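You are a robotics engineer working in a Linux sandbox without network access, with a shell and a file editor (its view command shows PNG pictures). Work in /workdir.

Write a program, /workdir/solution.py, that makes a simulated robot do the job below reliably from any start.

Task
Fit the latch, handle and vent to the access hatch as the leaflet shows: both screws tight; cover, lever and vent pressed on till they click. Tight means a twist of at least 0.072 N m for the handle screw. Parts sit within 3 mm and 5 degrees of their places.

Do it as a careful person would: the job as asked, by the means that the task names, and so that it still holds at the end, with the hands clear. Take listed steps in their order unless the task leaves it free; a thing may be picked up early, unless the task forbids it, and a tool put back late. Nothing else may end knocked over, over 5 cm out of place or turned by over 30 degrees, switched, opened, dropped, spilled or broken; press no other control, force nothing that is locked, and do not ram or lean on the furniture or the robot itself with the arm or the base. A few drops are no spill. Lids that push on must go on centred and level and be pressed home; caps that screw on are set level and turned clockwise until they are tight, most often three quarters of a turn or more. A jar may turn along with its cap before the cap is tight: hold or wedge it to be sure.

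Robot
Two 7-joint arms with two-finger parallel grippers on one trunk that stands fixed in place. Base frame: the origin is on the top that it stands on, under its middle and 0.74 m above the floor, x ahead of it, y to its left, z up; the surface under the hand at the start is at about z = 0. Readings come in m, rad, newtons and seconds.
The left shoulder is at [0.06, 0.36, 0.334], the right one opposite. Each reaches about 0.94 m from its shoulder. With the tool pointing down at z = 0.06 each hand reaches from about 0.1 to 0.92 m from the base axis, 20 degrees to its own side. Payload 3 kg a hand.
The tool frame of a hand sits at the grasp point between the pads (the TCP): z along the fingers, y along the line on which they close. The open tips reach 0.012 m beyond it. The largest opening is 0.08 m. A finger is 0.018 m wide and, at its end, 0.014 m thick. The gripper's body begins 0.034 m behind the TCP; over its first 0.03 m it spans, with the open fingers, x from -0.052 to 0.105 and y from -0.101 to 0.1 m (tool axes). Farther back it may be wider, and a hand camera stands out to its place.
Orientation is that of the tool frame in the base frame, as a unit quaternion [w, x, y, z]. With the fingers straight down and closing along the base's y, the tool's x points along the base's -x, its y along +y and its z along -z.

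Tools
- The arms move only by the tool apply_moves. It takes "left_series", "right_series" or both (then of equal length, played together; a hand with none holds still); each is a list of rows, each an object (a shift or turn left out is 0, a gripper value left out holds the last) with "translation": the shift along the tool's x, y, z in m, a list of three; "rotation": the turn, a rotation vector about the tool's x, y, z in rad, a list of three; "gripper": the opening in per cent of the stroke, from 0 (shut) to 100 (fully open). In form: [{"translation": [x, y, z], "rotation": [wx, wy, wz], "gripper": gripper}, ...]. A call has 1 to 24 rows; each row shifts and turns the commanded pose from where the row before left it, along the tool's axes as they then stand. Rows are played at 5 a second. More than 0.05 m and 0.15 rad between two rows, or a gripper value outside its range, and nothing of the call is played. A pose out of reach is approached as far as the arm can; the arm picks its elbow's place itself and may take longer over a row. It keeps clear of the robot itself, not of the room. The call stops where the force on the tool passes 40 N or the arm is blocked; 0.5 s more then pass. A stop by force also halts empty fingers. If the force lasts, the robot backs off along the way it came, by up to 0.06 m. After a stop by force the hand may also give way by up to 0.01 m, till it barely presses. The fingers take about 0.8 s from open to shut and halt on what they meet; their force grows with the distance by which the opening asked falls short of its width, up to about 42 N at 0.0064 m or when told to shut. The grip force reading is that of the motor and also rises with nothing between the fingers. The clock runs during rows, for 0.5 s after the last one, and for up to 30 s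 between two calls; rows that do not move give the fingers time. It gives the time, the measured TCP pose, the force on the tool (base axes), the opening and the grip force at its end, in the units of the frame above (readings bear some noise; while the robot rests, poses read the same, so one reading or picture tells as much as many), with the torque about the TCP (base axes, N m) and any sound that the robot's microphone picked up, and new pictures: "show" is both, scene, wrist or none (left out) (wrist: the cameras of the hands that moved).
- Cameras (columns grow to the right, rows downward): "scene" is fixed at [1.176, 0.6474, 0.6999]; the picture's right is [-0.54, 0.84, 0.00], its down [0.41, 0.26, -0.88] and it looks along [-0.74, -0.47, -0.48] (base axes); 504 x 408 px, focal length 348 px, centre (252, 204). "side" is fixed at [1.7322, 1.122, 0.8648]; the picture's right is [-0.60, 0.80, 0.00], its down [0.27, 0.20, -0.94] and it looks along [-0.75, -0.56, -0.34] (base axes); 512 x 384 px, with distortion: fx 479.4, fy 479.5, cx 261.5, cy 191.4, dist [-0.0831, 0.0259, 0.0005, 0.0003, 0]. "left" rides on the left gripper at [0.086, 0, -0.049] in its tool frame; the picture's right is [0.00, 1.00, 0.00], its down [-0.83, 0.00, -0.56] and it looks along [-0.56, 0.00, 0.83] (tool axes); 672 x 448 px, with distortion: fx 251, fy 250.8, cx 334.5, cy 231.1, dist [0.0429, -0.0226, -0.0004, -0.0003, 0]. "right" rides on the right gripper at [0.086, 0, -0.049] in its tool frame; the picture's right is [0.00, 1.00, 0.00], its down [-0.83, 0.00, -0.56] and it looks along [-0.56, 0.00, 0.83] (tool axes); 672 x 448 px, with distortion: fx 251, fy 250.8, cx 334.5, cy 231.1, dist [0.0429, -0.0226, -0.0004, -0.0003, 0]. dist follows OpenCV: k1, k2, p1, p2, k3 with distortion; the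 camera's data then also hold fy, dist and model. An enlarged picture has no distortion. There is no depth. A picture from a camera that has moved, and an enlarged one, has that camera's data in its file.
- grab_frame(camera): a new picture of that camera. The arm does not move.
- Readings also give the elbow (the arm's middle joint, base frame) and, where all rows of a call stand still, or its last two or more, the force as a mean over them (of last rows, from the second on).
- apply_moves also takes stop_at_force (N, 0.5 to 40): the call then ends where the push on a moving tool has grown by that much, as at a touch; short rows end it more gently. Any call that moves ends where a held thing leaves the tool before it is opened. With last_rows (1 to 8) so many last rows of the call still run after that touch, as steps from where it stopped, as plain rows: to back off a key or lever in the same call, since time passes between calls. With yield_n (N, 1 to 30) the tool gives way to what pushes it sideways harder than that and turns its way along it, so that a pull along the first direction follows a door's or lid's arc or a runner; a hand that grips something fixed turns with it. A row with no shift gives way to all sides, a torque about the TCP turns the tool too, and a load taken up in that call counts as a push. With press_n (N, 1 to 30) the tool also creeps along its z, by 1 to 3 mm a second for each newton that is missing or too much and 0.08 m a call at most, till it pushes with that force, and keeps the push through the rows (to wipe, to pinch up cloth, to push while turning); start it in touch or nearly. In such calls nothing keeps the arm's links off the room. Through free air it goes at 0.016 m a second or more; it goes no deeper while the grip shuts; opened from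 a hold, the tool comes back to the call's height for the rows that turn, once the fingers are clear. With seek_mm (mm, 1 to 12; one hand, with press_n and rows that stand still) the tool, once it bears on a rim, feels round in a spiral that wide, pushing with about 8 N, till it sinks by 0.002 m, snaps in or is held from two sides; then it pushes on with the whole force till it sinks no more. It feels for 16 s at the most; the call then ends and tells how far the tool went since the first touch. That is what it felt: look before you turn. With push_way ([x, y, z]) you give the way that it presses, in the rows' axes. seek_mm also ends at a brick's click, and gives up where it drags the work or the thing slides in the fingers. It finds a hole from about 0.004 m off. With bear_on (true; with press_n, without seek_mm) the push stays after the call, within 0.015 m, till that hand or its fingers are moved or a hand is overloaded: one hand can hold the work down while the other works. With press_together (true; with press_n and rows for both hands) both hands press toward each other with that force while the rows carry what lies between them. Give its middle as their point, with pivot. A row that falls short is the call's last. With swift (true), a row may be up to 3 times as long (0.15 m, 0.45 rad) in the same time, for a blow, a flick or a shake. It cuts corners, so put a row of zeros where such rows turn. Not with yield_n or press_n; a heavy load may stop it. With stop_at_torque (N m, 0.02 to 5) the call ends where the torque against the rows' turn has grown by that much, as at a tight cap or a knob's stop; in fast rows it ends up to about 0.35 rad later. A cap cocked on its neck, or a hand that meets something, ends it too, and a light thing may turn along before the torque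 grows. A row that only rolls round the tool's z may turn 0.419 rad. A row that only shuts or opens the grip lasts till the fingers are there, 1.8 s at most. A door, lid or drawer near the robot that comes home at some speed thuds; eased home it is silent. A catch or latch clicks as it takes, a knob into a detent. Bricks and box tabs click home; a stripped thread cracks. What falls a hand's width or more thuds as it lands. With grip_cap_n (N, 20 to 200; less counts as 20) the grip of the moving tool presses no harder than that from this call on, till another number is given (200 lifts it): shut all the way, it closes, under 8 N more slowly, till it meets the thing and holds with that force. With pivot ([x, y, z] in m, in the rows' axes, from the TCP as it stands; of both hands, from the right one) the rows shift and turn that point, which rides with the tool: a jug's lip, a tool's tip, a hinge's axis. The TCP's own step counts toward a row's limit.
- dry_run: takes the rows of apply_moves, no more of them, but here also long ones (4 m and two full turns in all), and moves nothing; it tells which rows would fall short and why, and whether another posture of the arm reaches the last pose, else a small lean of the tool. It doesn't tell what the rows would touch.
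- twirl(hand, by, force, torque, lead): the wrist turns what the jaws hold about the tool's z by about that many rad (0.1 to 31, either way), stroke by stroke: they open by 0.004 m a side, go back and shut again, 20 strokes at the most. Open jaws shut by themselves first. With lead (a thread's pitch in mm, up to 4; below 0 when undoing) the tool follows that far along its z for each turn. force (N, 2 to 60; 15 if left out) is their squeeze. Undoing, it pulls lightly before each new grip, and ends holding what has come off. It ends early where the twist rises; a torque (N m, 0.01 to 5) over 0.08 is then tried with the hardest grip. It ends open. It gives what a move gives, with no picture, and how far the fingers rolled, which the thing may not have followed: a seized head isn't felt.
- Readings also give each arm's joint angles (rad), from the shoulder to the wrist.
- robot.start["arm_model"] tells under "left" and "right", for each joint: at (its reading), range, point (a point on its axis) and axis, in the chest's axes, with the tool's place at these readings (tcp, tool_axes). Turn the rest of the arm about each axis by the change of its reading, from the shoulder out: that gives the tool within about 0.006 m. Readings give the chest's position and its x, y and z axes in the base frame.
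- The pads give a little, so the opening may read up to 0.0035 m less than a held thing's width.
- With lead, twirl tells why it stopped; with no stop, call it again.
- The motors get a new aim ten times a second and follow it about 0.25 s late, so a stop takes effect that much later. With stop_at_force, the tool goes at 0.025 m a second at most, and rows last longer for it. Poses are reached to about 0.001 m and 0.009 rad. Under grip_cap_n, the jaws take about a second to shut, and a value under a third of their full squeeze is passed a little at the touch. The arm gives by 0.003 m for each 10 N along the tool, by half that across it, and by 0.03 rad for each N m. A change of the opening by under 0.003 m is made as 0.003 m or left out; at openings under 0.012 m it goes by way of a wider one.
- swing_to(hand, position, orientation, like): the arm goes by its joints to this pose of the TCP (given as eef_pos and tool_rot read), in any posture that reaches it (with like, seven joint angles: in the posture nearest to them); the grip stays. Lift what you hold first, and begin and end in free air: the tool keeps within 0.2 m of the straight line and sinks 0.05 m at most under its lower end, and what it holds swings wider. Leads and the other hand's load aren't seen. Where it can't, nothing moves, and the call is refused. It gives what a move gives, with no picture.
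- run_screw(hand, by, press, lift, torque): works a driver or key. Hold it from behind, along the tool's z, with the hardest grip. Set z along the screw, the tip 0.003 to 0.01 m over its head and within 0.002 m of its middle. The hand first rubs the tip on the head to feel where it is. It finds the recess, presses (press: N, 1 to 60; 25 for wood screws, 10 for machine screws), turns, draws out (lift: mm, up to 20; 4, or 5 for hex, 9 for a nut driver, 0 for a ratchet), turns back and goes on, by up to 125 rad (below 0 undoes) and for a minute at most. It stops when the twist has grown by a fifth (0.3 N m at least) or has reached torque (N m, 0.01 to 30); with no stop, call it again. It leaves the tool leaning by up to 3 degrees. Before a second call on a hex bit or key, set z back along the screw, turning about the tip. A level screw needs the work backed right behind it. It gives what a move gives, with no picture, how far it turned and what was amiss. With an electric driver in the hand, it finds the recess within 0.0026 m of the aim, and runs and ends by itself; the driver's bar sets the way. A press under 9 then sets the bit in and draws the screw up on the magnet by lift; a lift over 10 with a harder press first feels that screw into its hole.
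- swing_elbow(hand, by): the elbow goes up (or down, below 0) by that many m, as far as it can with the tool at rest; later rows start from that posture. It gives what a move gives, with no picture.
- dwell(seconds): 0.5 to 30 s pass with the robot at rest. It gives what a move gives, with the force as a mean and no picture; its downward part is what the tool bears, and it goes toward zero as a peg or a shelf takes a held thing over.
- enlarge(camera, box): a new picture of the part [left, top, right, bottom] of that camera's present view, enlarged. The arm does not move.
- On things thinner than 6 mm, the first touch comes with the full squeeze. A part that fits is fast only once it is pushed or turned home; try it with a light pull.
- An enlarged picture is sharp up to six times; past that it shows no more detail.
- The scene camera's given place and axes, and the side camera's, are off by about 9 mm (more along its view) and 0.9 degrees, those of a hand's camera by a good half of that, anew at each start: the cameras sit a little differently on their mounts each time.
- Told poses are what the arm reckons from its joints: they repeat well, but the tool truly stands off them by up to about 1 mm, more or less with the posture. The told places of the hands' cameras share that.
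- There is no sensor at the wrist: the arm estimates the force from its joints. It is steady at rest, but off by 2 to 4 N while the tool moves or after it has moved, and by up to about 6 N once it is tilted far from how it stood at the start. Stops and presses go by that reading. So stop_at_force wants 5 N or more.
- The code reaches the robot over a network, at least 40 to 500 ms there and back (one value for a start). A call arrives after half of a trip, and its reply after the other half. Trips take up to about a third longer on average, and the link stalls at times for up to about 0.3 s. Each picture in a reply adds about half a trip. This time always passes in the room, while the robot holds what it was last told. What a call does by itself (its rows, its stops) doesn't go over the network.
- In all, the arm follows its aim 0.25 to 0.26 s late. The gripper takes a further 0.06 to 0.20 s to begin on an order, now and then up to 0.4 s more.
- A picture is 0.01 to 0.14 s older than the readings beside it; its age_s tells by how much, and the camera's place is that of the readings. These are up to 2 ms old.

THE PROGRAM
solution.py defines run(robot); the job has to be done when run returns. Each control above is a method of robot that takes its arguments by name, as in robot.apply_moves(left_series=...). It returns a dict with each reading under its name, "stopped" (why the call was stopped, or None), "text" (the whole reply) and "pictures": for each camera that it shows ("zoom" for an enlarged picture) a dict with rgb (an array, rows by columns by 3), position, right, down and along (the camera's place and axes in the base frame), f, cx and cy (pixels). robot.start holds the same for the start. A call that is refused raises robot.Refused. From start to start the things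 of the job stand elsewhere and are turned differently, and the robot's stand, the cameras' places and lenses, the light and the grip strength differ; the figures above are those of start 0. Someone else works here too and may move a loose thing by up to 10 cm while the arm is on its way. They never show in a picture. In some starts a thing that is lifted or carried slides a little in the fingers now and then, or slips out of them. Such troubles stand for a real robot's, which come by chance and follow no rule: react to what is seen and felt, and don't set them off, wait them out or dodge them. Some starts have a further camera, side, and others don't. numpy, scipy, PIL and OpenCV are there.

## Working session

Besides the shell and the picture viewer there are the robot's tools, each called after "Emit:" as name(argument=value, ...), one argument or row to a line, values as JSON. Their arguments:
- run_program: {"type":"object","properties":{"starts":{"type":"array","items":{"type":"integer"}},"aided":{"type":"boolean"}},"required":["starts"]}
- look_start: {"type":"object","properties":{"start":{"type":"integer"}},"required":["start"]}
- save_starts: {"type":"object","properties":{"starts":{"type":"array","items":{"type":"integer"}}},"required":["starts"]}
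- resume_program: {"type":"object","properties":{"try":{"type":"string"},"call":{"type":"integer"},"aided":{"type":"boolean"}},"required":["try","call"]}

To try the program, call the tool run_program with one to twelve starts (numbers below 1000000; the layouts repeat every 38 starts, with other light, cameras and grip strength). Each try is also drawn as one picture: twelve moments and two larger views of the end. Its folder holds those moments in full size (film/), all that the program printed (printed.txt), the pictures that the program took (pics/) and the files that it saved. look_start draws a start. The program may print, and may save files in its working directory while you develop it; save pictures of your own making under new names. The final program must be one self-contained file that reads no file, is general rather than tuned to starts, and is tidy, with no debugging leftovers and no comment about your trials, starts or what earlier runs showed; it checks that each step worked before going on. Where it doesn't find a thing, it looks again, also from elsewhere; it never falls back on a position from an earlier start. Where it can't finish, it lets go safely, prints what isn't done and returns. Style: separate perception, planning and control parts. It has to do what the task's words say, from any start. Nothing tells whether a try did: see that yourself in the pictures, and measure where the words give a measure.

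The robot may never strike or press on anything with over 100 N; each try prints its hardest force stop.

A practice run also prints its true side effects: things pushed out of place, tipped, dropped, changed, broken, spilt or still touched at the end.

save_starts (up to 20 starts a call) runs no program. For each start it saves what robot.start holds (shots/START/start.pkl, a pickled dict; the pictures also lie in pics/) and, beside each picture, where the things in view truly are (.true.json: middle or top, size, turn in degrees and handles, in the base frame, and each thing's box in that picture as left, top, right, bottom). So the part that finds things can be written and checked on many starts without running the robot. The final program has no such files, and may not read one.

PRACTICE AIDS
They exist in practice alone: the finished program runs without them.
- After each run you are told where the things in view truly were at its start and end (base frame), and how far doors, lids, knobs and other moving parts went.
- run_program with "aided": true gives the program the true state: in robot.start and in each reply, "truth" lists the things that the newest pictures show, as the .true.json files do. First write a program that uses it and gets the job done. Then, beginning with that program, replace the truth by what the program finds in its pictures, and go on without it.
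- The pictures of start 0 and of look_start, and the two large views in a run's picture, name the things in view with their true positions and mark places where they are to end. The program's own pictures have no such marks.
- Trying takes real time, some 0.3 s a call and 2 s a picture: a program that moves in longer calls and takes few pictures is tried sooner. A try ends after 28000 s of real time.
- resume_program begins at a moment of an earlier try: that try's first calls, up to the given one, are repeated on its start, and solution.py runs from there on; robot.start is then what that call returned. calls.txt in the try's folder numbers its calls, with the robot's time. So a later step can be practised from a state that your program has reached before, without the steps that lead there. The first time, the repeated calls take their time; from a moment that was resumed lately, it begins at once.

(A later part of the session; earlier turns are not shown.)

```bash
cd /workdir; cat src/h_sight.py src/i_handling.py
```

```text
# ======================================================================================
# Control: looking
# ======================================================================================

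def look_for_bench(hands):
    """Raises both hands, looks across the bench from there, and gives its rough pose."""
    for hand in hands:
        hand.glide(frame((*hand.pose[:2, 3], 0.46), hand.pose[:3, :3]), step=45 * MM)
    found = [(0.0, None)]
    for aside in (0, 25 * DEG, -25 * DEG, 55 * DEG, -55 * DEG):
        for hand in hands:
            place = place_of(plan_rest(hand))
            yaw = math.atan2(-place[1], 0.5 - place[0]) - aside * np.sign(place[1])
            hand.go(frame(place, downward(yaw, 5 * DEG)))
            picture = hand.wide_picture()
            found += [find_bench(picture, near) for _, near in sorted(yellow_places(picture), key=lambda b: -b[0])[:3]]
        score, bench = max(found, key=lambda item: item[0])
        if aside and score > 0.14:
            return bench
    raise Trouble("the bench with the driver was not found")


def level_points(pose, xs, ys, z):
    return apply(pose, [(x, y, z) for x in xs for y in ys])


class Sight:
    """Moves the camera of a hand about and keeps the world up to date with what it shows."""

    PATCH = np.array([[-0.2, -0.11], [0.59, 0.31]])
    TILES = ((-0.06, 0.18), (0.19, 0.18), (0.44, 0.18), (0.44, -0.01), (0.19, -0.01), (-0.06, -0.01))
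    # The merit of a fit that is believed where a thing is expected, and of one that ends a search.
    SURE, PLAIN = 0.55, 0.7

    def __init__(self, hand):
        self.hand, self.world = hand, hand.world

    def views(self, points, distance, slant, count=1, earlier=(), without=(), margin=12 * MM, azimuth=None):
        """Pictures of the points from so many sides."""
        pictures = []
        self.hand.open_wide()
        for _ in range(count):
            eyes = [place_of(picture.pose) for picture in (*earlier, *pictures)]
            self.hand.go_to_any(plan_views(self.hand, points, distance, slant, eyes, azimuth, without))
            pictures.append(self.hand.zoom(points, margin))
        return pictures

    def match(self, thing, pictures, poses, pose_spread, reach, restarts=0, pivot=None):
        shape = PLATE_IN_RECESS if thing.kind is PLATE and thing.fitted else thing.kind.shape
        return best_fit(pictures, shape, poses, pose_spread, reach, self.world.solids([thing]), restarts, pivot)

    # The whole bench

    def tile_view(self, x, y, earlier):
        """A picture of one tile of the bench. A later one makes a point of what the earlier ones missed."""
        points = level_points(self.world.bench, x + np.linspace(-0.125, 0.125, 9), y + np.linspace(-0.095, 0.095, 7), 4 * MM)
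        fixed = self.world.solids(self.world.parts)
        points = points[Solids(fixed + SURROUNDINGS.placed(self.world.bench)).distances(points).min(-1) > 0]
        if len(points) < 4:
            return []
        missed = [points[hidden(points, place_of(picture.pose), fixed)] for picture in earlier]
        try:
            return self.views(np.vstack([points] + 3 * missed), 0.33, (20 if earlier else 12) * DEG, 1, earlier)
        except Unreachable:
            return []

    def scan(self, earlier=None):
        """One more picture of each tile, added to its earlier ones."""
        return [before + self.tile_view(*tile, before) for tile, before in zip(self.TILES, earlier or [[]] * 6)]

    def survey(self):
        """Finds the hatch, the error of the camera's mount, the exact place of the holders, and the parts."""
        world, spindle = self.world, next(part for part in self.world.parts if part.kind is SPINDLE)
        tiles = self.scan()
        world.hatch.pose = find_hatch(sum(tiles, []), world.bench, self.PATCH, world.shapes()).pose
        tiles = self.scan(tiles)
        far = sum(tiles, [])
        fit = calibrate(far, self.views(self.recess_points(), 0.16, 35 * DEG, 3), self.hand.mount, world.hatch.pose, [])
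        if fit.score < 0.6:
            raise Trouble("the hatch was not found")
        world.hatch.pose = fit.pose
        world.bench = refine_bench(far, world.bench, [(HATCH.shape, fit.pose)]).pose
        world.driver.pose, spindle.pose = world.bench @ DRIVER_IN_HOLDER, world.bench @ SPINDLE_IN_HOLDER
        world.is_surveyed = True
        self.list_parts(far)

    def list_parts(self, pictures):
        """Finds the parts whose places are not known, the plainest first."""
        order = (VENT, COVER, PLATE, LATCH, CASSETTE, LEVER, SPINDLE, SCREW)
        for part in sorted((part for part in self.world.parts if part.pose is None), key=lambda p: order.index(p.kind)):
            fits = self.candidates(part, pictures, self.PATCH, False)
            part.pose = fits[0].pose if fits and fits[0].merit > 0.4 else None

    def review(self):
        """Looks over the whole bench again, for things that are no longer where they were."""
        pictures = sum(self.scan(self.scan()), [])
        for part in self.world.loose():
            fit = self.match(part, pictures, [part.pose], LYING_SPREAD, 3 * MM)
            if fit.score < 0.35 and part.kind is not SPINDLE:
                part.pose = None
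        self.list_parts(pictures)

    # The hatch

    def recess_points(self):
        return level_points(self.world.hatch.pose @ SPINDLE_AXIS, (-0.035, 0.035), (-0.035, 0.057), HATCH_TOP)

    def locate_hatch(self):
        """Checks the hatch's pose from above, and searches for it where it has gone."""
        world, hatch = self.world, self.world.hatch
        top = level_points(hatch.pose, (-0.125, 0.125), (-0.095, 0.095), HATCH_TOP)
        pictures = self.views(top, 0.3, 20 * DEG, 2, margin=0.04)
        fit = self.match(hatch, pictures, [hatch.pose], spread(4, 4, 0, 0, 0, 2), 6 * MM, 8)
        for _ in range(2):
            if fit.score > 0.75:
                break
            pictures += sum(self.scan(), [])
            pose = find_hatch(pictures, world.bench, self.PATCH, world.shapes([hatch, *world.parts])).pose
            blockers = world.solids([hatch, *world.parts]) + [
                solid for part in world.riders() for solid in part.kind.shape.placed(pose @ inverse(hatch.pose) @ part.pose)]
            fit = best_fit(pictures, HATCH.shape, [pose, hatch.pose], spread(4, 4, 0, 0, 0, 2), 6 * MM, blockers, 6)
        if fit.score < 0.55:
            raise Trouble("the hatch was not found")
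        world.move_hatch(fit.pose)

    def refit_hatch(self, pictures, near, anchor=None):
        """Corrects the hatch's pose by what close pictures show around a place, of it or of a part on it."""
        hatch = self.world.hatch
        anchor = anchor or hatch
        fit = self.match(anchor, pictures, [anchor.pose], spread(1.5, 1.5, 0, 0, 0, 0.3), 3 * MM, 6, frame(near))
        if fit.count > 20:
            if fit.score < 0.5:
                raise Trouble(f"the {anchor.name} is not where it was")
            self.world.move_hatch(fit.pose @ inverse(anchor.pose) @ hatch.pose)

    # Loose parts

    def candidates(self, part, pictures, patch, thorough):
        world = self.world
        solids = Solids(world.solids([part]))

        def is_free(height):
            return lambda places: solids.distances(places + (height + 4 * MM) * EZ).min(-1) > 3 * MM

        def on_hatch(places):
            inside = is_inside(False, np.array([0.125, 0.095, 1]), apply(inverse(world.hatch.pose), places))
            return inside & is_free(HATCH_TOP)(places)

        levels = [(0.0, (lambda places: True) if part.kind is LEVER else is_free(0.0))]
        if part.taken_from is not None:
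            levels.append((HATCH_TOP, on_hatch))
        return search_part(part.kind, pictures, world.bench, patch, world.shapes([part]), levels, thorough)

    def confirm(self, part, pose):
        """Looks closely at a place where the part may be, and gives the best fit there."""
        kind, part.pose = part.kind, pose
        is_standing = kind is SPINDLE and abs(pose[2, 2]) > 0.9
        pictures = self.views(apply(pose, kind.corners), 0.14 + kind.radius, 28 * DEG, 2, without=[part])
        rests = [] if kind is LEVER or is_standing else resting_like(self.world, kind, pose)
        fits = [self.match(part, pictures, rests, LYING_SPREAD, 4 * MM, 3)] if rests else []
        if not fits or fits[0].merit < self.PLAIN:
            fits.append(self.match(part, pictures, [pose], STANDING_SPREAD if is_standing else 0.6 * PROPPED_SPREAD,
                                   4 * MM, 8))
            fits[-1].merit -= 0.08 * bool(rests)
        part.pose = None
        return max(fits, key=lambda fit: fit.merit)

    def search(self, part, pictures, patch):
        """Looks closely at the likeliest places that pictures of a patch show, and gives the fits there."""
        tried = []
        for thorough in (False, True):
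            for fit in self.candidates(part, pictures, patch, thorough)[:3]:
                if fit.merit > 0.4 and all(has_shifted(part.kind, fit.pose, pose, 6 * MM) for pose in tried):
                    tried.append(fit.pose)
                    with contextlib.suppress(Unreachable):
                        yield self.confirm(part, fit.pose)
                    part.pose = None

    def locate(self, part):
        """Finds a part: where it was, else around there, else anywhere on the bench."""
        world, best = self.world, None
        if part.pose is not None:
            part.last_place = part.middle if part.last_place is None else part.last_place
            best = self.confirm(part, part.pose)
            if best.merit > self.SURE:
                part.pose, part.last_place = best.pose, None
                return
        for wide in (False, True, True)[part.last_place is None:]:
            if wide:
                self.locate_hatch()
                pictures, patch = sum(self.scan(self.scan()), []), self.PATCH
            else:
                x, y, _ = apply(inverse(world.bench), part.last_place)
                patch = np.clip([(x - 0.13, y - 0.13), (x + 0.13, y + 0.13)], *self.PATCH)
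                pictures = self.views(level_points(world.bench, *np.linspace(*patch, 6).T, 0.02), 0.3, 18 * DEG, 3)
            for fit in self.search(part, pictures, patch):
                best = fit if best is None or fit.merit > best.merit else best
                if best.merit > self.PLAIN:
                    break
            if best is not None and best.merit > (self.SURE if wide else self.PLAIN):
                part.pose, part.last_place = best.pose, None
                return
        raise Trouble(f"the {part.name} was not found")

    def glance(self, thing, pose_spread):
        """Corrects a thing's pose by one picture from where the hand is. Tells False if it is seen to be gone."""
        picture = self.hand.zoom(apply(thing.pose, thing.kind.corners), 8 * MM)
        fit = self.match(thing, [picture], [thing.pose], pose_spread, 3 * MM, 2)
        if abs(fit.state[2]) > 1.5 * MM:
            fit = self.match(thing, [picture], [thing.pose], pose_spread * (3, 3, 1, 1, 1, 1), 3 * MM, 2)
        if fit.share > 0.3 and fit.score > 0.45:
            thing.pose = fit.pose
        return fit.share <= 0.3 or fit.score > 0.45

    # What the hand holds

    def measure_load(self, thing, guesses=()):
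        """Measures how a thing sits between the fingers."""
        hand, (kind, held) = self.hand, self.hand.load
        picture = hand.zoom(apply(hand.pose @ held, kind.corners), 10 * MM, is_of_load=True)
        poses = [hand.pose @ guess for guess in (held, *guesses)]
        if kind is SCREW:
            fit = fit_held_screw(picture, poses, hand.pose[:3, 1], self.world.solids())
        else:
            fit = self.match(thing, [picture], poses, NUDGED_SPREAD if guesses else HELD_SPREAD[kind], 2.5 * MM, 4, hand.pose)
            if fit.score < 0.7:
                slid = self.match(thing, [picture], poses, SLID_SPREAD, 6 * MM, 24, hand.pose)
                fit = slid if slid.score > fit.score + 0.1 else fit
        if fit.score < 0.4:
            raise Trouble(f"the {thing.name} does not sit in the fingers as it should")
        hand.load = kind, inverse(hand.pose) @ fit.pose

    # What has been fitted

    def inspect(self, part):
        """Looks at a part that was left at its seat. Gives its pose there, or None if it is not there."""
        world, kind = self.world, part.kind
        guess = world.hatch.pose @ part.seat.home if part.pose is None else part.pose
        home = seated_like(world, part, guess)
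        points = apply(home, kind.corners)
        points = points[points[:, 2] > 0.05] if kind is not LATCH else points[kind.corners[:, 1] > 0.05]
        azimuths = [yaw_of(home) + turned * DEG for turned in (60, 120)] if kind is LATCH else [None, None]
        pictures = []
        for azimuth in azimuths:
            pictures += self.views(points, 0.13 + kind.radius, (45 if kind is LATCH else 32) * DEG, 1, pictures,
                                   [world.hatch, *world.riders()][kind is LATCH:], 25 * MM, azimuth)
        before, part.pose = part.pose, home
        try:
            self.refit_hatch(pictures, points.mean(0), world.hatch if kind is COVER else anchor_of(world, part))
        finally:
            home, part.pose = part.pose, before
        blockers = world.solids([part, world.hatch] if kind is CASSETTE else [part])
        fits = [best_fit(pictures, kind.shape, [home, guess], SEATED_SPREAD, 3 * MM, blockers, 2)]
        if fits[0].score < self.PLAIN:
            fits.append(best_fit(pictures, kind.shape, [home, guess], COCKED_SPREAD, 5 * MM, blockers, 8))
            fits[-1].score -= 0.05
        fit = max(fits, key=lambda fit: fit.score)
        return fit.pose if fit.score > 0.45 else None


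# ======================================================================================
# Control: taking, putting down and making room
# ======================================================================================

class Handling:
    """Moves things about with one hand."""

    FIRM, GENTLE = 200, 25

    def __init__(self, hand, sight):
        self.hand, self.sight, self.world = hand, sight, hand.world
        self.held = None

    def take(self, thing, reach):
        hand, kind, planned = self.hand, thing.kind, thing.pose
        if not hand.open_wide(reach.out[-1]):
            hand.set_opening(reach.opening)
        hand.go(*reach.out[::-1], reach.tool, *reach.over, without=[thing])
        if not self.sight.glance(thing, GLANCE_SPREAD):
            raise Trouble(f"the {thing.name} is not where it was")
        correction = thing.pose @ inverse(planned)
        way_in = [correction @ pose for pose in (*reach.out[::-1], reach.tool)]
        hand.set_opening(reach.opening)
        if hand.feel_along(*way_in[1:]) > 2 * MM:
            hand.glide(*way_in[-2::-1])
            raise Trouble(f"the fingers met something on their way to the {thing.name}")
        hand.grip(self.GENTLE if kind in (COVER, VENT) else self.FIRM)
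        if hand.opening < 0.6 * grasps_of(kind).widths[reach.grasp] - 3 * MM and not reach.is_nudged or hand.opening < 1 * MM:
            hand.set_opening(reach.opening)
            hand.glide(*way_in[-2::-1])
            raise Trouble(f"the fingers missed the {thing.name}")
        unturned = inverse(hand.pose) @ thing.pose
        unturned[1, 3] -= apply(unturned, place_of(inverse(reach.held)))[1]
        thing.taken_from, thing.pose = thing.pose, None
        self.held, hand.load = thing, (kind, reach.held)
        hand.glide(*(correction @ pose for pose in reach.over), step=8 * MM)
        self.sight.measure_load(thing, [blend(reach.held, unturned, share) for share in (0.5, 1)] if reach.is_nudged else ())

    def let_go(self, opening, way_out):
        """Opens the fingers and leaves by a way that is given as seen from the tool."""
        hand, thing, tool = self.hand, self.held, self.hand.aim
        thing.pose = hand.pose @ hand.load[1]
        self.held = hand.load = None
        hand.set_opening(opening)
        hand.glide(*(tool @ pose for pose in way_out), step=8 * MM)

    def put_down(self, places, anyhow=False):
        """Leaves the held part at the best of the places; anyhow, wherever it first touches there."""
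        hand, part = self.hand, self.held
        for _ in range(3):
            reaches = plan_putting(hand, part, places)
            if not reaches:
                break
            reach, held = reaches[0], hand.load[1]
            hand.go(*reach.over[::-1], reach.tool, *reach.out, without=[part])
            if not anyhow:
                self.sight.measure_load(part)
                if has_shifted(part.kind, held, hand.load[1], 2.5 * MM):
                    continue
            hand.glide(reach.over[0])
            if hand.feel_along(reach.tool) < 4 * MM or anyhow:
                return self.let_go(reach.opening, [inverse(reach.tool) @ pose for pose in reach.out])
            hand.glide(*reach.over)
            places = [place for place in places if np.linalg.norm(place[1][:2, 3] - (reach.tool @ held)[:2, 3]) > 0.03]
        raise Trouble(f"there is no place to put the {part.name} down")

    def empty_hand(self):
        """Gets rid of the held part, even if it is not known just how it sits in the fingers."""
        hand, part = self.hand, self.held
        with contextlib.suppress(Trouble):
            return self.put_down([(0, pose) for pose in stopovers(self.world, part)]
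                                 + [(1 + rank, pose) for rank, pose in parking_places(self.world, part, [])], True)
        if not self.note_drop():
            hand.feel_along(frame((*hand.aim[:2, 3], 0), hand.aim[:3, :3]))
            self.let_go(min(hand.opening + 6 * MM, hand.FULL_OPENING), [inverse(hand.aim) @ moved(hand.aim, EZ * 0.06)])

    def note_drop(self):
        """Tells whether the held thing has left the fingers, and if so, notes where to look for it."""
        hand, thing = self.hand, self.held
        if thing is None or hand.load is not None:
            return False
        self.held, thing.last_place = None, place_of(hand.pose)
        likely = [thing.taken_from] + ([self.world.hatch.pose @ thing.seat.home] if thing.seat else [])
        thing.pose = next((pose for pose in likely if np.linalg.norm((place_of(pose) - thing.last_place)[:2]) < 0.03), None)
        return True

    def park(self, part, keep_out):
        """Moves a loose part out of the way, if it can be reached, and tells whether it could."""
        self.sight.locate(part)
        places = list(parking_places(self.world, part, keep_out))
        reach = plan_fetch(self.hand, part, lambda: places)
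        if reach:
            self.take(part, reach)
            self.put_down(places)
        return bool(reach)

    def drag_hatch(self, goal):
        """Slides the hatch over the bench by one of its walls, in as many strokes as that takes."""
        hand, world, lift = self.hand, self.world, EZ * 45 * MM
        for _ in range(6):
            distance, angle = difference(world.hatch.pose, goal)
            if distance < 6 * MM and angle < 3 * DEG:
                return
            planned = world.hatch.pose
            drag = plan_drag(hand, hatch_path(planned, goal))
            if not drag:
                break
            tools, width, posture = drag
            hand.set_opening(width + 8 * MM)
            hand.go(moved(tools[0], lift), posture=posture)
            around = level_points(planned @ VENT_AXIS, (-0.04, 0.07), (-0.08, 0.04), HATCH_TOP)
            self.sight.refit_hatch([hand.zoom(around)], place_of(tools[0]))
            grasp = inverse(planned) @ tools[0]
            if hand.feel_along(world.hatch.pose @ grasp) < 2 * MM:
                hand.grip(self.FIRM)
                hand.glide(*tools[1:], step=5 * MM)
                world.move_hatch(flat(*(hand.pose @ inverse(grasp))[:2, 3], 0, yaw_of(hand.pose @ inverse(grasp))))
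                hand.set_opening(width + 8 * MM)
            hand.glide(moved(hand.pose, lift), step=8 * MM)
            self.sight.locate_hatch()
        raise Trouble("the hatch could not be slid to where it is needed")

    def move_hatch(self, wishes=()):
        for path, in_the_way, keep_out in itertools.islice(plan_hatch_move(self.hand, wishes), 4):
            if all(self.park(part, keep_out) for part in in_the_way):
                return self.drag_hatch(path[-1])
        raise Trouble("there is no room to move the hatch")

    def make_way(self, part, at_seat):
        """Moves what keeps the hand from a part, or from its seat."""
        hand, world = self.hand, self.world
        others = [other for other in world.loose() if other is not part]
        if at_seat:
            accesses, movable = [seat_accesses(hand, part, others)[0][1]], others
        elif part in world.riders():
            accesses, movable = sources(hand, part, others), others
        else:
            accesses, movable = sources(hand, part, [world.hatch, *world.riders(), *others]), [world.hatch, *others]
        rooms = [swept_by(reach, part.kind) for reach in some_reaches(accesses)]
        options = [(room, blockers_of(room, movable)) for room in rooms]
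        for room, blockers in sorted(options, key=lambda option: len(option[1]) + 2 * (world.hatch in option[1]))[:4]:
            if blockers == [world.hatch]:
                return self.move_hatch([room for room, blockers in options if blockers == [world.hatch]])
            if blockers and all(self.park(other, room) for other in blockers if other is not world.hatch):
                return
        raise Trouble(f"the hand can't get at the {part.name}" + "'s seat" * at_seat)

    def fetch(self, part):
        """Gets the part into the hand in a way that lets it go to its seat, and gives the reach there."""
        hand, world = self.hand, self.world
        for _ in range(9):
            if self.held is None:
                if not leaves_seats_free(world, world.hatch.pose[None]).all():
                    self.move_hatch()
                self.sight.locate(part)
            seat = Choice(seat_accesses(hand, part))
            stops = functools.cache(functools.partial(rank_stopovers, hand, part, seat))
            if self.held is None:
                is_open = bool(best_transfer(seat))
                reach = is_open and plan_fetch(hand, part, stops, seat)
                if not reach:
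                    self.make_way(part, at_seat=not is_open)
                    continue
                self.take(part, reach)
            delivery = plan_delivery(hand, part)
            if delivery:
                return delivery
            self.put_down(stops())
        raise Trouble(f"the {part.name} could not be got into the right grip")
```

```bash
cd /workdir; cat src/j_job.py
```

```text
# ======================================================================================
# The job
# ======================================================================================

# How many millimetres short of home a part may be, and how many degrees askew: once it has entered
# its seat and only has to be pushed on, and when it is fitted. A screw is fitted when it stands in its hole.
ENTERED = {LATCH: (35, 7), SPINDLE: (5, 7), CASSETTE: (11, 25), PLATE: (1.5, 4), SCREW: (9, 12),
           COVER: (5, 7), LEVER: (12, 7), VENT: (8, 10)}
FITTED = {**ENTERED, LATCH: (1.5, 5), CASSETTE: (2.5, 8), COVER: (1.5, 3), LEVER: (2, 4), VENT: (1.5, 3)}
SCREWED_DOWN = {SCREW: (1.8, 12)}


class Job:
    ATTEMPTS = 7
    SNAP_FORCES = (20, 32)
    SCREW_TORQUE = 0.12
    # How many millimetres aside a part is aimed, try by try.
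    AIMS = np.array([(0, 0), (0, 0), (0.9, 0), (-0.9, 0), (0, 0.9), (0, -0.9), (1.3, 1.3), (-1.3, -1.3), (1.3, -1.3), (-1.3, 1.3)])
    # For the parts that the fingertips press: the height to press at, and the opening to do it with.
    PRESSED = {CASSETTE: (11.5 * MM, 17 * MM), COVER: (14.8 * MM, 30 * MM), VENT: (20.7 * MM, 20 * MM)}

    def __init__(self, robot):
        self.robot, self.world = robot, World()
        self.hands = [Hand(robot, side, self.world) for side in ("left", "right")]
        self.hand = self.sight = self.handling = None

    def steps(self):
        fitting = [(f"fit the {part.name}", functools.partial(self.fit, part)) for part in self.world.parts]
        cover = [part.kind for part in self.world.parts].index(COVER)
        return [("find the hatch and the parts", self.get_ready), *fitting[:cover],
                ("tighten the screws", self.tighten_screws), *fitting[cover:]]

    def get_ready(self):
        world = self.world
        world.bench = look_for_bench(self.hands)
        world.driver.pose = world.bench @ DRIVER_IN_HOLDER
        poses = [world.bench @ frame((x, y, 0.25), downward(0)) for x in (0, 0.25, 0.5) for y in (0, 0.1, 0.2)]
        idle, self.hand = sorted(self.hands[::-1], key=lambda hand: sum(len(hand.arm.postures(pose)) > 0 for pose in poses))
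        idle.go(plan_rest(idle))
        self.sight = Sight(self.hand)
        self.handling = Handling(self.hand, self.sight)
        self.sight.survey()

    # Fitting a part

    def fit(self, part):
        kind, pose = part.kind, self.look_at_seat(part)
        is_there = self.sits(part, pose, ENTERED)
        if kind in (COVER, LEVER, VENT) and (kind is LEVER or part.presses > 1) and not self.has_snapped():
            is_there = False
        if not is_there and not any(self.deliver(part) for _ in range(3)):
            raise Trouble(f"the {part.name} can't be turned the right way")
        if kind is LATCH:
            self.push_latch(part)
        elif kind in (COVER, VENT) or kind is CASSETTE and is_there and not self.sits(part, pose, FITTED):
            self.press(part)
        self.check(part)

    def has_snapped(self):
        return "snap" in self.world.sounds or "click" in self.world.sounds

    def sits(self, part, pose, limits):
        """Whether a part at that pose is in its seat, within the limits."""
        if pose is None:
            return False
        aside, out, angle = misfit(self.world, part, pose)
        return aside < 2.2 * MM and out < limits[part.kind][0] * MM and angle < limits[part.kind][1] * DEG

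    def look_at_seat(self, part):
        """The pose of a part that may be at its seat, if it is seen there."""
        if part.taken_from is None or self.handling.held is part or part.pose is not None and not is_near_seat(self.world, part):
            return None
        pose = self.sight.inspect(part)
        part.pose = part.pose if pose is None else pose
        return pose

    def deliver(self, part):
        """Brings a part to its seat and lets go. Tells whether it can stay, as the lever may need another grip."""
        hand, reach = self.hand, self.handling.fetch(part)
        self.world.sounds, part.presses = "", 0
        self.insert(part, reach)
        can_stay = part.kind is not LEVER or holds_neck(inverse(hand.load[1])) and self.sits(part, hand.pose @ hand.load[1], ENTERED)
        if can_stay and part.kind is LEVER:
            self.snap_on(self.world.hatch.pose @ part.seat.home @ inverse(hand.load[1]))
        self.handling.let_go(reach.opening, [inverse(reach.tool) @ pose for pose in reach.out])
        return can_stay

    def align(self, part):
        """Measures the part in the fingers, and the seat from the same place."""
        world = self.world
        seat = apply(release_pose(world, part), part.kind.corners).mean(0)
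        size = (-0.035, 0.035) if part.kind is SCREW else (-0.055, 0.055)
        self.sight.measure_load(part)
        picture = self.hand.zoom(level_points(frame(seat * (1, 1, 0)), size, size, HATCH_TOP))
        self.sight.refit_hatch([picture], seat, anchor_of(world, part))

    def insert(self, part, reach):
        """Brings the held part into its seat. After a miss it looks again and aims a little aside."""
        hand, world, planned = self.hand, self.world, self.hand.load[1]
        goal = inverse(world.hatch.pose) @ reach.tool @ planned
        way = world.hatch.pose[:3, :3] @ part.seat.way
        across = axes_from(way, EY if abs(way[2]) else EZ)[:, :2] * MM

        def tool_at(offset):
            if has_shifted(part.kind, planned, hand.load[1], 4 * MM):
                raise Trouble(f"the {part.name} has slid in the fingers")
            return moved(world.hatch.pose @ goal @ inverse(hand.load[1]), offset)

        hand.go(*reach.over[::-1], reach.tool, *reach.out, without=[part])
        self.align(part)
        hand.glide(tool_at(-way))
        for aside in self.AIMS @ across.T:
            self.align(part)
            start, end, held = tool_at(aside - way), tool_at(aside), hand.load[1]
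            hand.glide(start)
            is_in = hand.feel_along(end, step=3 * MM) < 1.5 * MM or self.sits(part, hand.pose @ held, ENTERED)
            if is_in and part.kind is SCREW:
                # A screw that misses its hole swings in the fingers without any force to speak of.
                hand.glide(start, step=4 * MM)
                self.sight.measure_load(part)
                is_in = not has_shifted(SCREW, held, hand.load[1], 3 * MM) and hand.feel_along(end, step=3 * MM) < 1.5 * MM
            if is_in:
                return
            hand.glide(start, step=8 * MM)
        raise Trouble(f"the {part.name} does not go into its seat")

    def push_latch(self, latch):
        """Pushes the latch home by its faceplate, with a finger on either side of the bolt."""
        hand, world = self.hand, self.world
        home = world.hatch.pose @ latch.seat.home
        out = max((inverse(home) @ latch.pose)[1, 3], 0) + 8 * MM
        hand.set_opening(24 * MM)
        ends = [home @ frame((0, 69 * MM, 13.5 * MM), downward(yaw)) for yaw in (90 * DEG, -90 * DEG)]
        paths = [[moved(end, home[:3, 1] * out + EZ * 0.05), moved(end, home[:3, 1] * out), end] for end in ends]
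        above, before, end = hand.go_to_any(cheapest(hand.space(without=[latch]), hand.joints, [(0, p) for p in paths], 2))
        if hand.feel_along(before) < 2 * MM:
            hand.feel_along(end, step=3 * MM)
            latch.pose = home
        hand.glide(before, above)

    def snap_on(self, tool):
        """Pushes down past a pose of the tool, harder each time, till a part is heard to snap on."""
        for force in self.SNAP_FORCES:
            self.hand.glide(moved(tool, -EZ * 20 * MM), step=1.2 * MM, stop_at_force=force)
            if self.has_snapped():
                break
        self.hand.glide(self.hand.pose)

    def press(self, part):
        """Presses a part down with the fingertips, one of them on its highest side."""
        hand, world = self.hand, self.world
        height, opening = self.PRESSED[part.kind]
        top = world.hatch.pose @ part.seat.home @ shift(z=height + Grasps.TIP)
        hand.set_opening(opening)
        tools = [frame(place_of(top), downward(yaw_of(top) + yaw)) for yaw in np.arange(12) * 30 * DEG]
        room = hand.space(without=[part]).hand_gaps([moved(tool, EZ * 3 * MM) for tool in tools])
        options = [(10 * abs(tool[:3, 0] @ part.pose[:3, 2]), [moved(tool, EZ * 0.05), tool])
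                   for tool, gap in zip(tools, room) if gap > 0.5 * MM]
        above, tool = hand.go_to_any(cheapest(hand.space(without=[part]), hand.joints, options, 3))
        part.presses += 1
        if part.kind is CASSETTE:
            hand.feel_along(tool, step=2 * MM)
        elif hand.feel_along(moved(tool, EZ * 2 * MM)) < 12 * MM:
            self.snap_on(tool)
        hand.glide(above)
        part.pose = seated_like(world, part, part.pose)

    def check(self, part):
        """Looks whether the part is at home in its seat."""
        pose = self.sight.inspect(part)
        if pose is None:
            raise Trouble(f"the {part.name} is not at its seat")
        part.pose = pose
        if not self.sits(part, pose, FITTED):
            aside, out, angle = misfit(self.world, part, pose)
            raise Trouble(f"the {part.name} is {aside / MM:.1f} mm beside its seat, {out / MM:.1f} mm out of it "
                          f"and {angle / DEG:.0f} degrees askew")
        if part.kind in (COVER, LEVER, VENT) and not self.has_snapped():
            raise Trouble(f"the {part.name} was not heard to snap on")
        part.pose, part.fitted = pose if part.kind is SCREW else seated_like(self.world, part, pose), True

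    # The screws

    def tighten_screws(self):
        """Drives each screw home, puts the driver back, and looks whether the heads are down."""
        screws = [part for part in self.world.parts if part.kind is SCREW]
        for screw in screws:
            if not screw.fitted:
                self.fit(screw)
        for screw in screws:
            screw.is_tight = screw.is_tight or any(self.drive(screw) for _ in range(3))
        self.return_driver()
        for screw in screws:
            pose = self.look_at_seat(screw)
            screw.fitted, screw.is_tight = self.sits(screw, pose, ENTERED), screw.is_tight and self.sits(screw, pose, SCREWED_DOWN)
        if not all(screw.is_tight for screw in screws):
            raise Trouble("a screw is not tight")

    def take_driver(self):
        hand, driver = self.hand, self.world.driver
        upright = self.world.bench @ DRIVER_IN_HOLDER
        points = apply(upright, DRIVER.corners)
        pictures = self.sight.views(points[points[:, 2] > 0.08], 0.22, 45 * DEG, 2, without=[driver])
        fit = self.sight.match(driver, pictures, [upright @ turn(EZ, yaw * DEG) for yaw in range(-80, 81, 20)],
                               spread(2, 2, 0.5, 2, 2, 8), 4 * MM, 2)
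        if fit.score < 0.55:
            raise Trouble("the driver is not in its holder")
        driver.pose = fit.pose
        from_behind = grasps_of(DRIVER).poses[:, 2, 2] < -0.999
        transfer = best_transfer(Access(hand, DRIVER, driver.pose, 20 * MM, [driver], -0.08 * EZ, wanted=from_behind))
        if not transfer:
            raise Trouble("the hand can't get at the driver")
        self.handling.take(driver, transfer[1])

    def drive(self, screw):
        """Sets the bit over a screw and runs it in. Tells whether the twist rose with the head down."""
        hand, world, driver = self.hand, self.world, self.world.driver
        if self.handling.held is not driver:
            self.take_driver()

        def tool_at(yaw, height):
            return flat(*apply(screw.pose, SCREW_TOP) + EZ * height, yaw) @ inverse(hand.load[1])

        head, solids = apply(screw.pose, SCREW.corners), world.solids([screw])
        options = []
        for yaw in np.arange(12) * 30 * DEG:
            poses = [tool_at(yaw, 0.04), tool_at(yaw, -0.015)]
            if hand.space().hand_gaps(poses).min() > 15 * MM:
                options.append((3 * hidden(head, place_of(poses[1] @ hand.told_mount), solids).mean(), poses))
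        above = hand.go_to_any(cheapest(hand.space(), hand.joints, options, 3))[0]
        yaw = yaw_of(above @ hand.load[1])
        for height in (25 * MM, 14 * MM):
            self.sight.measure_load(driver)
            hand.glide(tool_at(yaw, height))
            if not self.sight.glance(screw, spread(1.5, 1.5, 0.3, 1, 1, 0)):
                hand.glide(above)
                return False
        hand.glide(tool_at(yaw, 5 * MM))
        reply = hand.read(self.robot.run_screw(hand=hand.side, by=120, press=10, lift=4, torque=self.SCREW_TORQUE))
        hand.aim, head_down = hand.pose, apply(world.hatch.pose @ screw.seat.home, SCREW_TOP)
        is_down = place_of(hand.pose @ hand.load[1])[2] < head_down[2] - 1.5 * MM
        hand.glide(moved(hand.pose, EZ * 0.045))
        if "twist has grown" in (reply["stopped"] or "") and is_down:
            screw.pose = seated_like(world, screw, screw.pose)
            return True
        return False

    def return_driver(self):
        hand, world, driver = self.hand, self.world, self.world.driver
        if self.handling.held is not driver:
            return
        self.sight.measure_load(driver)
        transfer = plan_leaving(hand, driver, world.bench @ DRIVER_IN_HOLDER, -0.072 * EZ)
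        if not transfer:
            raise Trouble("the driver can't be got to its holder")
        reach = transfer[1]
        hand.go(*reach.over[::-1], reach.tool, *reach.out, without=[driver])
        for x, y in 2 * MM * self.AIMS:
            self.sight.measure_load(driver)
            tool = world.bench @ shift(x, y) @ DRIVER_IN_HOLDER @ inverse(hand.load[1])
            hand.glide(moved(tool, EZ * 0.072))
            if hand.feel_along(tool) < 4 * MM:
                return self.handling.let_go(reach.opening, [inverse(reach.tool) @ pose for pose in reach.out])
            hand.glide(moved(tool, EZ * 0.075))
        raise Trouble("the driver does not go into its holder")

    # Going on after trouble

    def recover(self, attempt):
        """Gets the hand clear and brings what is known up to date, more thoroughly every other time."""
        hand, handling = self.hand, self.handling
        if handling is None:
            return
        handling.note_drop()
        hand.get_clear()
        if self.world.is_surveyed:
            self.sight.locate_hatch()
            if attempt % 2 and handling.held is None:
                self.sight.review()
            elif attempt % 2 and handling.held is not self.world.driver:
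                handling.empty_hand()

    def insist(self, name, step):
        self.world.sounds = ""
        for attempt in range(self.ATTEMPTS):
            try:
                if attempt:
                    self.recover(attempt - 1)
                step()
                return True
            except (Trouble, self.robot.Refused) as trouble:
                print(f"Trouble while trying to {name}: {trouble}.")
        return False

    def withdraw(self):
        """Leaves the hand empty and clear of everything."""
        hand, handling = self.hand, self.handling
        if handling is not None:
            handling.note_drop()
            hand.get_clear()
            if handling.held is self.world.driver:
                self.return_driver()
            elif handling.held is not None:
                handling.empty_hand()
            hand.get_clear()

    def run(self):
        steps = self.steps()
        while steps and self.insist(*steps[0]):
            steps.pop(0)
        self.insist("get the hand clear", self.withdraw)
        print("Not done: " + ", ".join(name for name, _ in steps) + "." if steps else "Done.")


def run(robot):
    Job(robot).run()
```

```bash
cd /workdir; cat src/b_models.py src/b_parts.py
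```

```text
# ======================================================================================
# Models of the things (all sizes in this part are given in millimetres)
# ======================================================================================

class Shape:
    """A thing's solids, for clearance and hiding, and points along its edges, for matching pictures.

    An edge point has a tangent, the normals of the two faces that meet there, the direction in which
    the picture is known to be darker (or zeros), the radius to which the edge is rounded, and a weight.
    """

    def __init__(self, spacing=2.0):
        self.spacing = spacing * MM
        self.solids = []
        self.edges = np.zeros((0, 17))
        self.owners = []

    def add_edges(self, points, tangents, first, second, radius=0.0, darker=(0, 0, 0), weight=1.0):
        columns = [np.broadcast_to(c, points.shape) for c in (points, tangents, first, second, darker)]
        self.edges = np.vstack([self.edges, np.column_stack(columns + [np.tile((radius, weight), (len(points), 1))])])
        self.owners += [len(self.solids) - 1] * len(points)

    def add_line(self, a, b, first, second, radius=0.0, darker=(0, 0, 0), weight=1.0):
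        count = max(2, round(np.linalg.norm(b - a) / self.spacing))
        points = a + np.outer((np.arange(count) + 0.5) / count, b - a)
        self.add_edges(points, unit(b - a), first, second, radius, darker, weight)

    def circle(self, pose, radius):
        count = max(12, round(2 * math.pi * radius / self.spacing))
        outward = rotations(EZ, np.arange(count) * 2 * math.pi / count)[:, :, 0] @ pose[:3, :3].T
        return pose[:3, 3] + radius * outward, np.cross(pose[:3, 2], outward), outward

    def box(self, xs, ys, zs, radius=0.0, drawn=True, rotation=None):
        low, high = np.array([xs, ys, zs]).T * MM
        pose, half = frame((low + high) / 2, rotation), (high - low) / 2
        self.solids.append((False, pose, half))
        core = half - radius * MM
        for i, j, k in ((0, 1, 2), (1, 2, 0), (2, 0, 1)) if drawn else ():
            for first, second in itertools.product((pose[:3, j], -pose[:3, j]), (pose[:3, k], -pose[:3, k])):
                middle, along = pose[:3, 3] + first * core[j] + second * core[k], pose[:3, i] * core[i]
                self.add_line(middle - along, middle + along, first, second, radius * MM)
        return self

    def cylinder(self, diameter, zs, centre=(0, 0), radius=0.0, rims=(-1, 1), drawn=True):
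        size, half = diameter * MM / 2, (zs[1] - zs[0]) * MM / 2
        pose = shift(centre[0] * MM, centre[1] * MM, (zs[0] + zs[1]) * MM / 2)
        self.solids.append((True, pose, np.array([size, size, half])))
        if drawn:
            along = EZ * (half - radius * MM)
            for end in rims:
                points, tangents, outward = self.circle(moved(pose, end * along), size - radius * MM)
                self.add_edges(points, tangents, outward, end * EZ, radius * MM)
            for first, second in itertools.product((EX, -EX), (EY, -EY)):
                self.add_line(pose[:3, 3] - along, pose[:3, 3] + along, first, second, size)
        return self

    def ring(self, centre, diameter, up=1, dark=1):
        """A circle on a level face; dark is 1 where it is darker inside, -1 where outside."""
        points, tangents, outward = self.circle(frame(np.array(centre) * MM), diameter * MM / 2)
        self.add_edges(points, tangents, up * EZ, up * EZ, darker=-dark * outward)
        return self

    def square(self, centre, size, normal=EZ, dark=1, weight=1.0):
        axes = axes_from(normal, EY if abs(normal[2]) else EZ)
        centre, (u, v) = np.array(centre) * MM, (axes[:, :2] * np.array(size) * MM / 2).T
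        for out, along in ((u, v), (-u, v), (v, u), (-v, u)):
            self.add_line(centre + out - along, centre + out + along, normal, normal, 0.0, -dark * unit(out), weight)
        return self

    def finish(self):
        """Drops the edges that lie inside or against another solid."""
        points, _, first, second, _, radius, _ = self.columns()
        surface = points + unit(first + second) * (radius[:, None] + 0.2 * MM)
        buried = np.zeros(len(points), bool)
        for index, (is_round, pose, half) in enumerate(self.solids):
            buried |= is_inside(is_round, half, apply(inverse(pose), surface)) & (np.array(self.owners) != index)
        self.edges = self.edges[~buried | np.all(first == second, 1)]
        return self

    def columns(self):
        e = self.edges
        return e[:, 0:3], e[:, 3:6], e[:, 6:9], e[:, 9:12], e[:, 12:15], e[:, 15], e[:, 16]

    def placed(self, pose):
        return [(is_round, pose @ own, half) for is_round, own, half in self.solids]

    def corners(self):
        """Points that span the thing's convex hull."""
        signs = np.array(list(itertools.product((-1, 1), repeat=3)))
        rim = rotations(EZ, np.arange(16) * math.pi / 8)[:, :, 0]
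        return np.vstack([apply(pose, (np.vstack([rim + EZ, rim - EZ]) if is_round else signs) * half)
                          for is_round, pose, half in self.solids])


def is_inside(is_round, half, points):
    inside = np.all(np.abs(points) <= half, -1)
    return inside & (np.hypot(points[..., 0], points[..., 1]) <= half[0]) if is_round else inside


class Kind:
    """A sort of part: its shape, its symmetries, where it can be pinched and how it can lie.

    A pinch is a point, the line along which the fingers close, the width there, and how far
    the tips have to reach past the point for a safe hold (below zero they may stay short of it).
    A round part is the same after any turn about its z axis.
    """

    def __init__(self, name, shape, pinches=(), turns=1, is_round=False, ups=(EZ,), others=()):
        self.name, self.shape, self.is_round = name, shape.finish(), is_round
        self.pinches = [(np.array(point) * MM, unit(axis), width * MM, past * MM) for point, axis, width, past in pinches]
        self.turns, turns = turns, 24 if is_round else turns
        self.symmetries = [other @ turn(EZ, 2 * math.pi * i / turns) for other in (np.eye(4), *others)
                           for i in range(turns)]
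        self.corners = shape.corners()
        self.middle = (self.corners.min(0) + self.corners.max(0)) / 2
        self.radius = np.linalg.norm(self.corners - self.middle, axis=1).max()
        self.ups = [unit(up) for up in ups]

    def lying(self, up, x, y, yaw, level=0.0):
        """The pose in which the part rests on a level top with that side up and its middle over x, y."""
        rotation = rotations(EZ, yaw) @ axes_from(up, EY if abs(up[1]) < 0.9 else EZ).T
        middle = rotation @ self.middle
        return frame((x - middle[0], y - middle[1], level - (self.corners @ up).min()), rotation)


HATCH_TOP = 55 * MM
SPINDLE_AXIS = shift(-62 * MM, 38 * MM)
VENT_AXIS = shift(62 * MM, -22 * MM)
SCREW_PITCH = 19.5 * MM
SCREW_TOP = 4 * MM * EZ
# The walls around the vent's hole by which the hatch can be dragged: where, along which yaw, how thick.
HATCH_WALLS = (((0.1037, -0.022, 0.05), 90 * DEG, 42.5 * MM), ((0.062, -0.0733, 0.05), 0.0, 61.5 * MM))


def hatch_shape():
    shape = Shape(3).box((-125, 125), (-95, 95), (15, 55))
    shape.square((-62, 38, 55), (53.4, 53.4)).ring((-62, 38, 52.5), 25.2).ring((62, -22, 55), 45)
    shape.ring((-81.5, 38, 52.5), 5.6).ring((-42.5, 38, 52.5), 5.6).square((-62, 95, 33), (21.6, 20), EY)
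    for xs in ((-109, -43), (43, 109)):
        shape.box(xs, (-104, -95), (15, 57), drawn=False)
    return shape.box((-123, 123), (-93, 93), (0, 15), drawn=False)


def latch_shape():
    shape = Shape(1.5).box((-10, 10), (-19, 57.3), (0, 18.4)).box((-28, 28), (57.3, 60.3), (0, 18.4), 0.3)
    shape.box((-7, 7), (58.3, 71), (2.7, 15.7), 2.3)
    return shape.square((0, 0, 18.4), (9.6, 9.6)).square((0, 0, 0), (9.6, 9.6), -EZ)


def plate_shape():
    shape = Shape(1.5).box((-26, 26), (-26, 26), (0, 9.8))
    for z, up in ((9.8, 1), (0, -1)):
        shape.ring((0, 0, z), 13.2, up).ring((-19.5, 0, z), 6, up).ring((19.5, 0, z), 6, up)
    return shape


def vent_shape():
    shape = Shape(2).cylinder(58, (12, 20.7)).cylinder(43, (0, 12))
    for index, diameter in enumerate((46, 40, 34, 28, 22, 16, 10, 5)):
        shape.ring((0, 0, 20.7), diameter, dark=(-1) ** index)
    return shape


def cover_shape():
    return Shape(1.5).box((-29.5, 29.5), (-29.5, 29.5), (0, 14.8), 0.4).ring((0, 0, 14.8), 15)


def cassette_shape():
    return Shape(1.2).cylinder(24, (0, 9.5)).ring((0, 0, 9.5), 15).ring((0, 0, 0), 15, -1)


def screw_shape():
    shape = Shape(0.8).cylinder(9, (0, 1.5), rims=(-1,)).cylinder(9, (0.5, 3.9), radius=1.3, rims=(1,))
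    shape.ring((0, 0, 4), 7.1, dark=0).ring((0, 0, 4), 5.8, dark=0)
    return shape.cylinder(4.8, (-22.1, 0), radius=0.9, rims=(-1,))


def lever_shape():
    shape = Shape(2).cylinder(20, (1.2, 42.8)).cylinder(16, (0, 44.8), drawn=False)
    shape.ring((0, 0, 44.8), 16, dark=0).ring((0, 0, 0), 18, -1, 0).square((0, 0, 0), (8.8, 8.8), -EZ)
    shape.box((0, 111.6), (-8.9, 8.9), (30.2, 43.3), 3.2)
    for side in (1, -1):
        shape.square((59.6, 0, 36.75 + 6.55 * side), (99.2, 13), side * EZ, 0, 0.3)
        shape.square((59.6, 8.9 * side, 36.75), (99.2, 8.3), side * EY, 0, 0.3)
    return shape


def driver_shape():
    """Its origin is the tip of the bit."""
    shape = Shape(3).box((-20.9, 20.9), (-20.9, 20.9), (112.5, 220.7), 6.2).cylinder(28.6, (94.5, 113), rims=(-1,))
    for side in (1, -1):
        shape.square((20.9 * side, 0, 158.5), (25.8, 64), side * EX)
    shape.cylinder(6.7, (0, 87), rims=()).cylinder(18, (86, 95), drawn=False)
    return shape.box((-3, 3), (-21, 31), (99, 110), drawn=False)


HATCH = Kind("hatch", hatch_shape())
LATCH = Kind("latch", latch_shape(), [((0, 43, 9.2), EX, 20, -4.5), ((0, 25, 9.2), EZ, 18.4, -4.5),
                                      ((0, 26, 9.2), EX, 20, -4.5)],
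             ups=(EZ, -EZ, (0.972, -0.236, 0), (-0.972, -0.236, 0)))
SPINDLE = Kind("spindle", Shape(1.5).box((-3.9, 3.9), (-3.9, 3.9), (-36, 36), 0.8),
               [((0, 0, 27), EY, 8, 2), ((0, 0, 0), EY, 8, 1)], turns=4, ups=(EX,), others=[turn(EX, math.pi)])
CASSETTE = Kind("cassette", cassette_shape(), [((0, 0, 4.75), EY, 24, -0.5), ((0, 0, 4.75), EZ, 9.5, 0)],
                is_round=True, ups=(EZ, EX), others=[shift(z=9.5 * MM) @ turn(EX, math.pi)])
PLATE = Kind("plate", plate_shape(), [((0, 0, 4.9), EY, 52, -1.5), ((0, 0, 4.9), EX, 52, -1.5)], turns=2,
             ups=(EZ, -EZ, EX, EY))
SCREW = Kind("screw", screw_shape(), [((0, 0, 1.7), EY, 9, 2.5), ((0, 0, -9.1), (-0.116, 0, 0.993), 26.6, 2)],
             is_round=True, ups=((0.993, 0, 0.116), EX))
COVER = Kind("cover", cover_shape(), [((0, 0, 7.4), EY, 59, -3.5)], turns=4, ups=(EZ, -EZ, EX))
LEVER = Kind("lever", lever_shape(), [((0, 0, 10), EX, 20, 2), ((0, 0, 18), EY, 20, 2)]
             + [((x, 0, 36.75), *across) for x in (38, 23, 56, 76) for across in ((EY, 18, -1.5), (EZ, 13.1, -3))],
             ups=(EY, -EY, -EZ))
VENT = Kind("vent", vent_shape(), [((0, 0, 16.3), EY, 58, -0.5)], is_round=True, ups=(EZ, -EZ))
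DRIVER = Kind("driver", driver_shape(), [((0, 0, 192), EY, 41.8, 9)])

# Where each part goes, in the leaflet's order: its place in the hatch's frame, how far short of
# that place the fingers let go of it, and the straight way by which it gets that far.
Seat = collections.namedtuple("Seat", "name kind home short way")
SEATS = [Seat(name, kind, home, np.array(short) * MM, np.array(way) * MM) for name, kind, home, short, way in (
    ("latch", LATCH, shift(-62 * MM, 37.7 * MM, 23.5 * MM), (0, 27, 0), (0, -58, 0)),
    ("spindle", SPINDLE, SPINDLE_AXIS @ shift(z=54 * MM), (0, 0, 0), (0, 0, -42)),
    ("cassette", CASSETTE, SPINDLE_AXIS @ shift(z=42 * MM), (0, 0, 9.3), (0, 0, -43)),
    ("rose plate", PLATE, SPINDLE_AXIS @ shift(z=52.5 * MM), (0, 0, 0), (0, 0, -42)),
    ("first screw", SCREW, SPINDLE_AXIS @ shift(-SCREW_PITCH, 0, 62.3 * MM), (0, 0, 14), (0, 0, -12)),
    ("second screw", SCREW, SPINDLE_AXIS @ shift(SCREW_PITCH, 0, 62.3 * MM), (0, 0, 14), (0, 0, -12)),
    ("rose cover", COVER, SPINDLE_AXIS @ shift(z=55 * MM), (0, 0, 1), (0, 0, -39)),
    ("lever", LEVER, SPINDLE_AXIS @ flat(0, 0, 70 * MM, -90 * DEG), (0, 0, 5), (0, 0, -20)),
    ("vent", VENT, VENT_AXIS @ shift(z=43 * MM), (0, 0, 2), (0, 0, -15)))]


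def holders_shape():
    """The blocks that hold driver, spindle and lever. The origin is on the bench under the driver."""
    shape = Shape(2.5).box((-52.7, 52.7), (-35, 35), (0, 70)).ring((0, 0, 70), 11)
    shape.box((-45, 71), (101.3, 141.3), (0, 20)).ring((-32, 121.3, 20), 12.5)
    shape.ring((10, 121.3, 20), 6.5).ring((52, 121.3, 20), 6.5)
    shape.box((-25, 94), (188.2, 217.8), (0, 12), 2.5).box((82.3, 94), (188.2, 217.8), (9, 42), 2.5)
    return shape.box((-14.4, -6.6), (199, 206.8), (12, 28), 0.5).finish()


def leaflet_shape():
    """The leaflet on its stand, seen from the same origin as the holders."""
    shape = Shape().box((18, 452), (-330, -100), (58, 74), drawn=False)
    for xs in ((24, 62), (406, 444)):
        shape.box(xs, (-330, -115), (0, 60), drawn=False)
    return shape.box((21, 449), (-373, -43), (195, 211), drawn=False, rotation=rotations(EX, -54 * DEG))


def surroundings_shape():
    """The bench, and with room to spare what stands beside the work."""
    shape = Shape().box((-900, 1500), (-900, 900), (-100, 0), drawn=False)
    shape.box((10, 462), (-560, -285), (0, 350), drawn=False)
    return shape.box((575, 1100), (-900, -80), (0, 900), drawn=False).box((600, 1100), (-80, 270), (0, 60), drawn=False)


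def landmarks_shape():
    """What shows the bench from afar: the holders, the driver in its holder and the leaflet."""
    shape, page = holders_shape(), Shape(12).box((26, 446), (-353, -47), (196, 200), rotation=rotations(EX, -54 * DEG))
    shape.edges = np.vstack([shape.edges, DRIVER.shape.edges, page.edges])
    shape.solids += DRIVER.shape.solids + page.solids
    return shape


PLATE_IN_RECESS = plate_shape().square((0, 0, 2.5), (53.2, 53.2), dark=0).finish()
HOLDERS = holders_shape()
LANDMARKS = landmarks_shape()
LEAFLET = leaflet_shape()
SURROUNDINGS = surroundings_shape()
DRIVER_IN_HOLDER = shift(z=6 * MM)
SPINDLE_IN_HOLDER = shift(-32 * MM, 121.3 * MM, 40 * MM)


def hand_shape(opening):
    """The gripper in the tool frame. The first four solids are the pads."""
    shape, half = Shape(), opening / MM / 2
    for x, zs, ys in ((6, (-6, 12), (0, 14)), (9, (-6, 9), (0, 14)),
                      (10, (-14, -6), (3, 20)), (10.5, (-34, -14), (8, 26))):
        for side in (-1, 1):
            shape.box((-x, x), sorted(side * (half + y) for y in ys), zs, drawn=False)
    for xs, y, zs in (((-22, 22), 103, (-64, -34)), ((-32, 32), 104, (-104, -56)), ((-53, -28), 18, (-84, -43)),
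                      ((28, 72), 8, (-104, -68)), ((-46, 46), 100, (-152, -104))):
        shape.box(xs, (-y, y), zs, drawn=False)
    shape.box((73, 98), (-18, 18), (-80, -52), drawn=False, rotation=rotations(EY, -34 * DEG))
    return shape.cylinder(96, (-200, -152), drawn=False)
```

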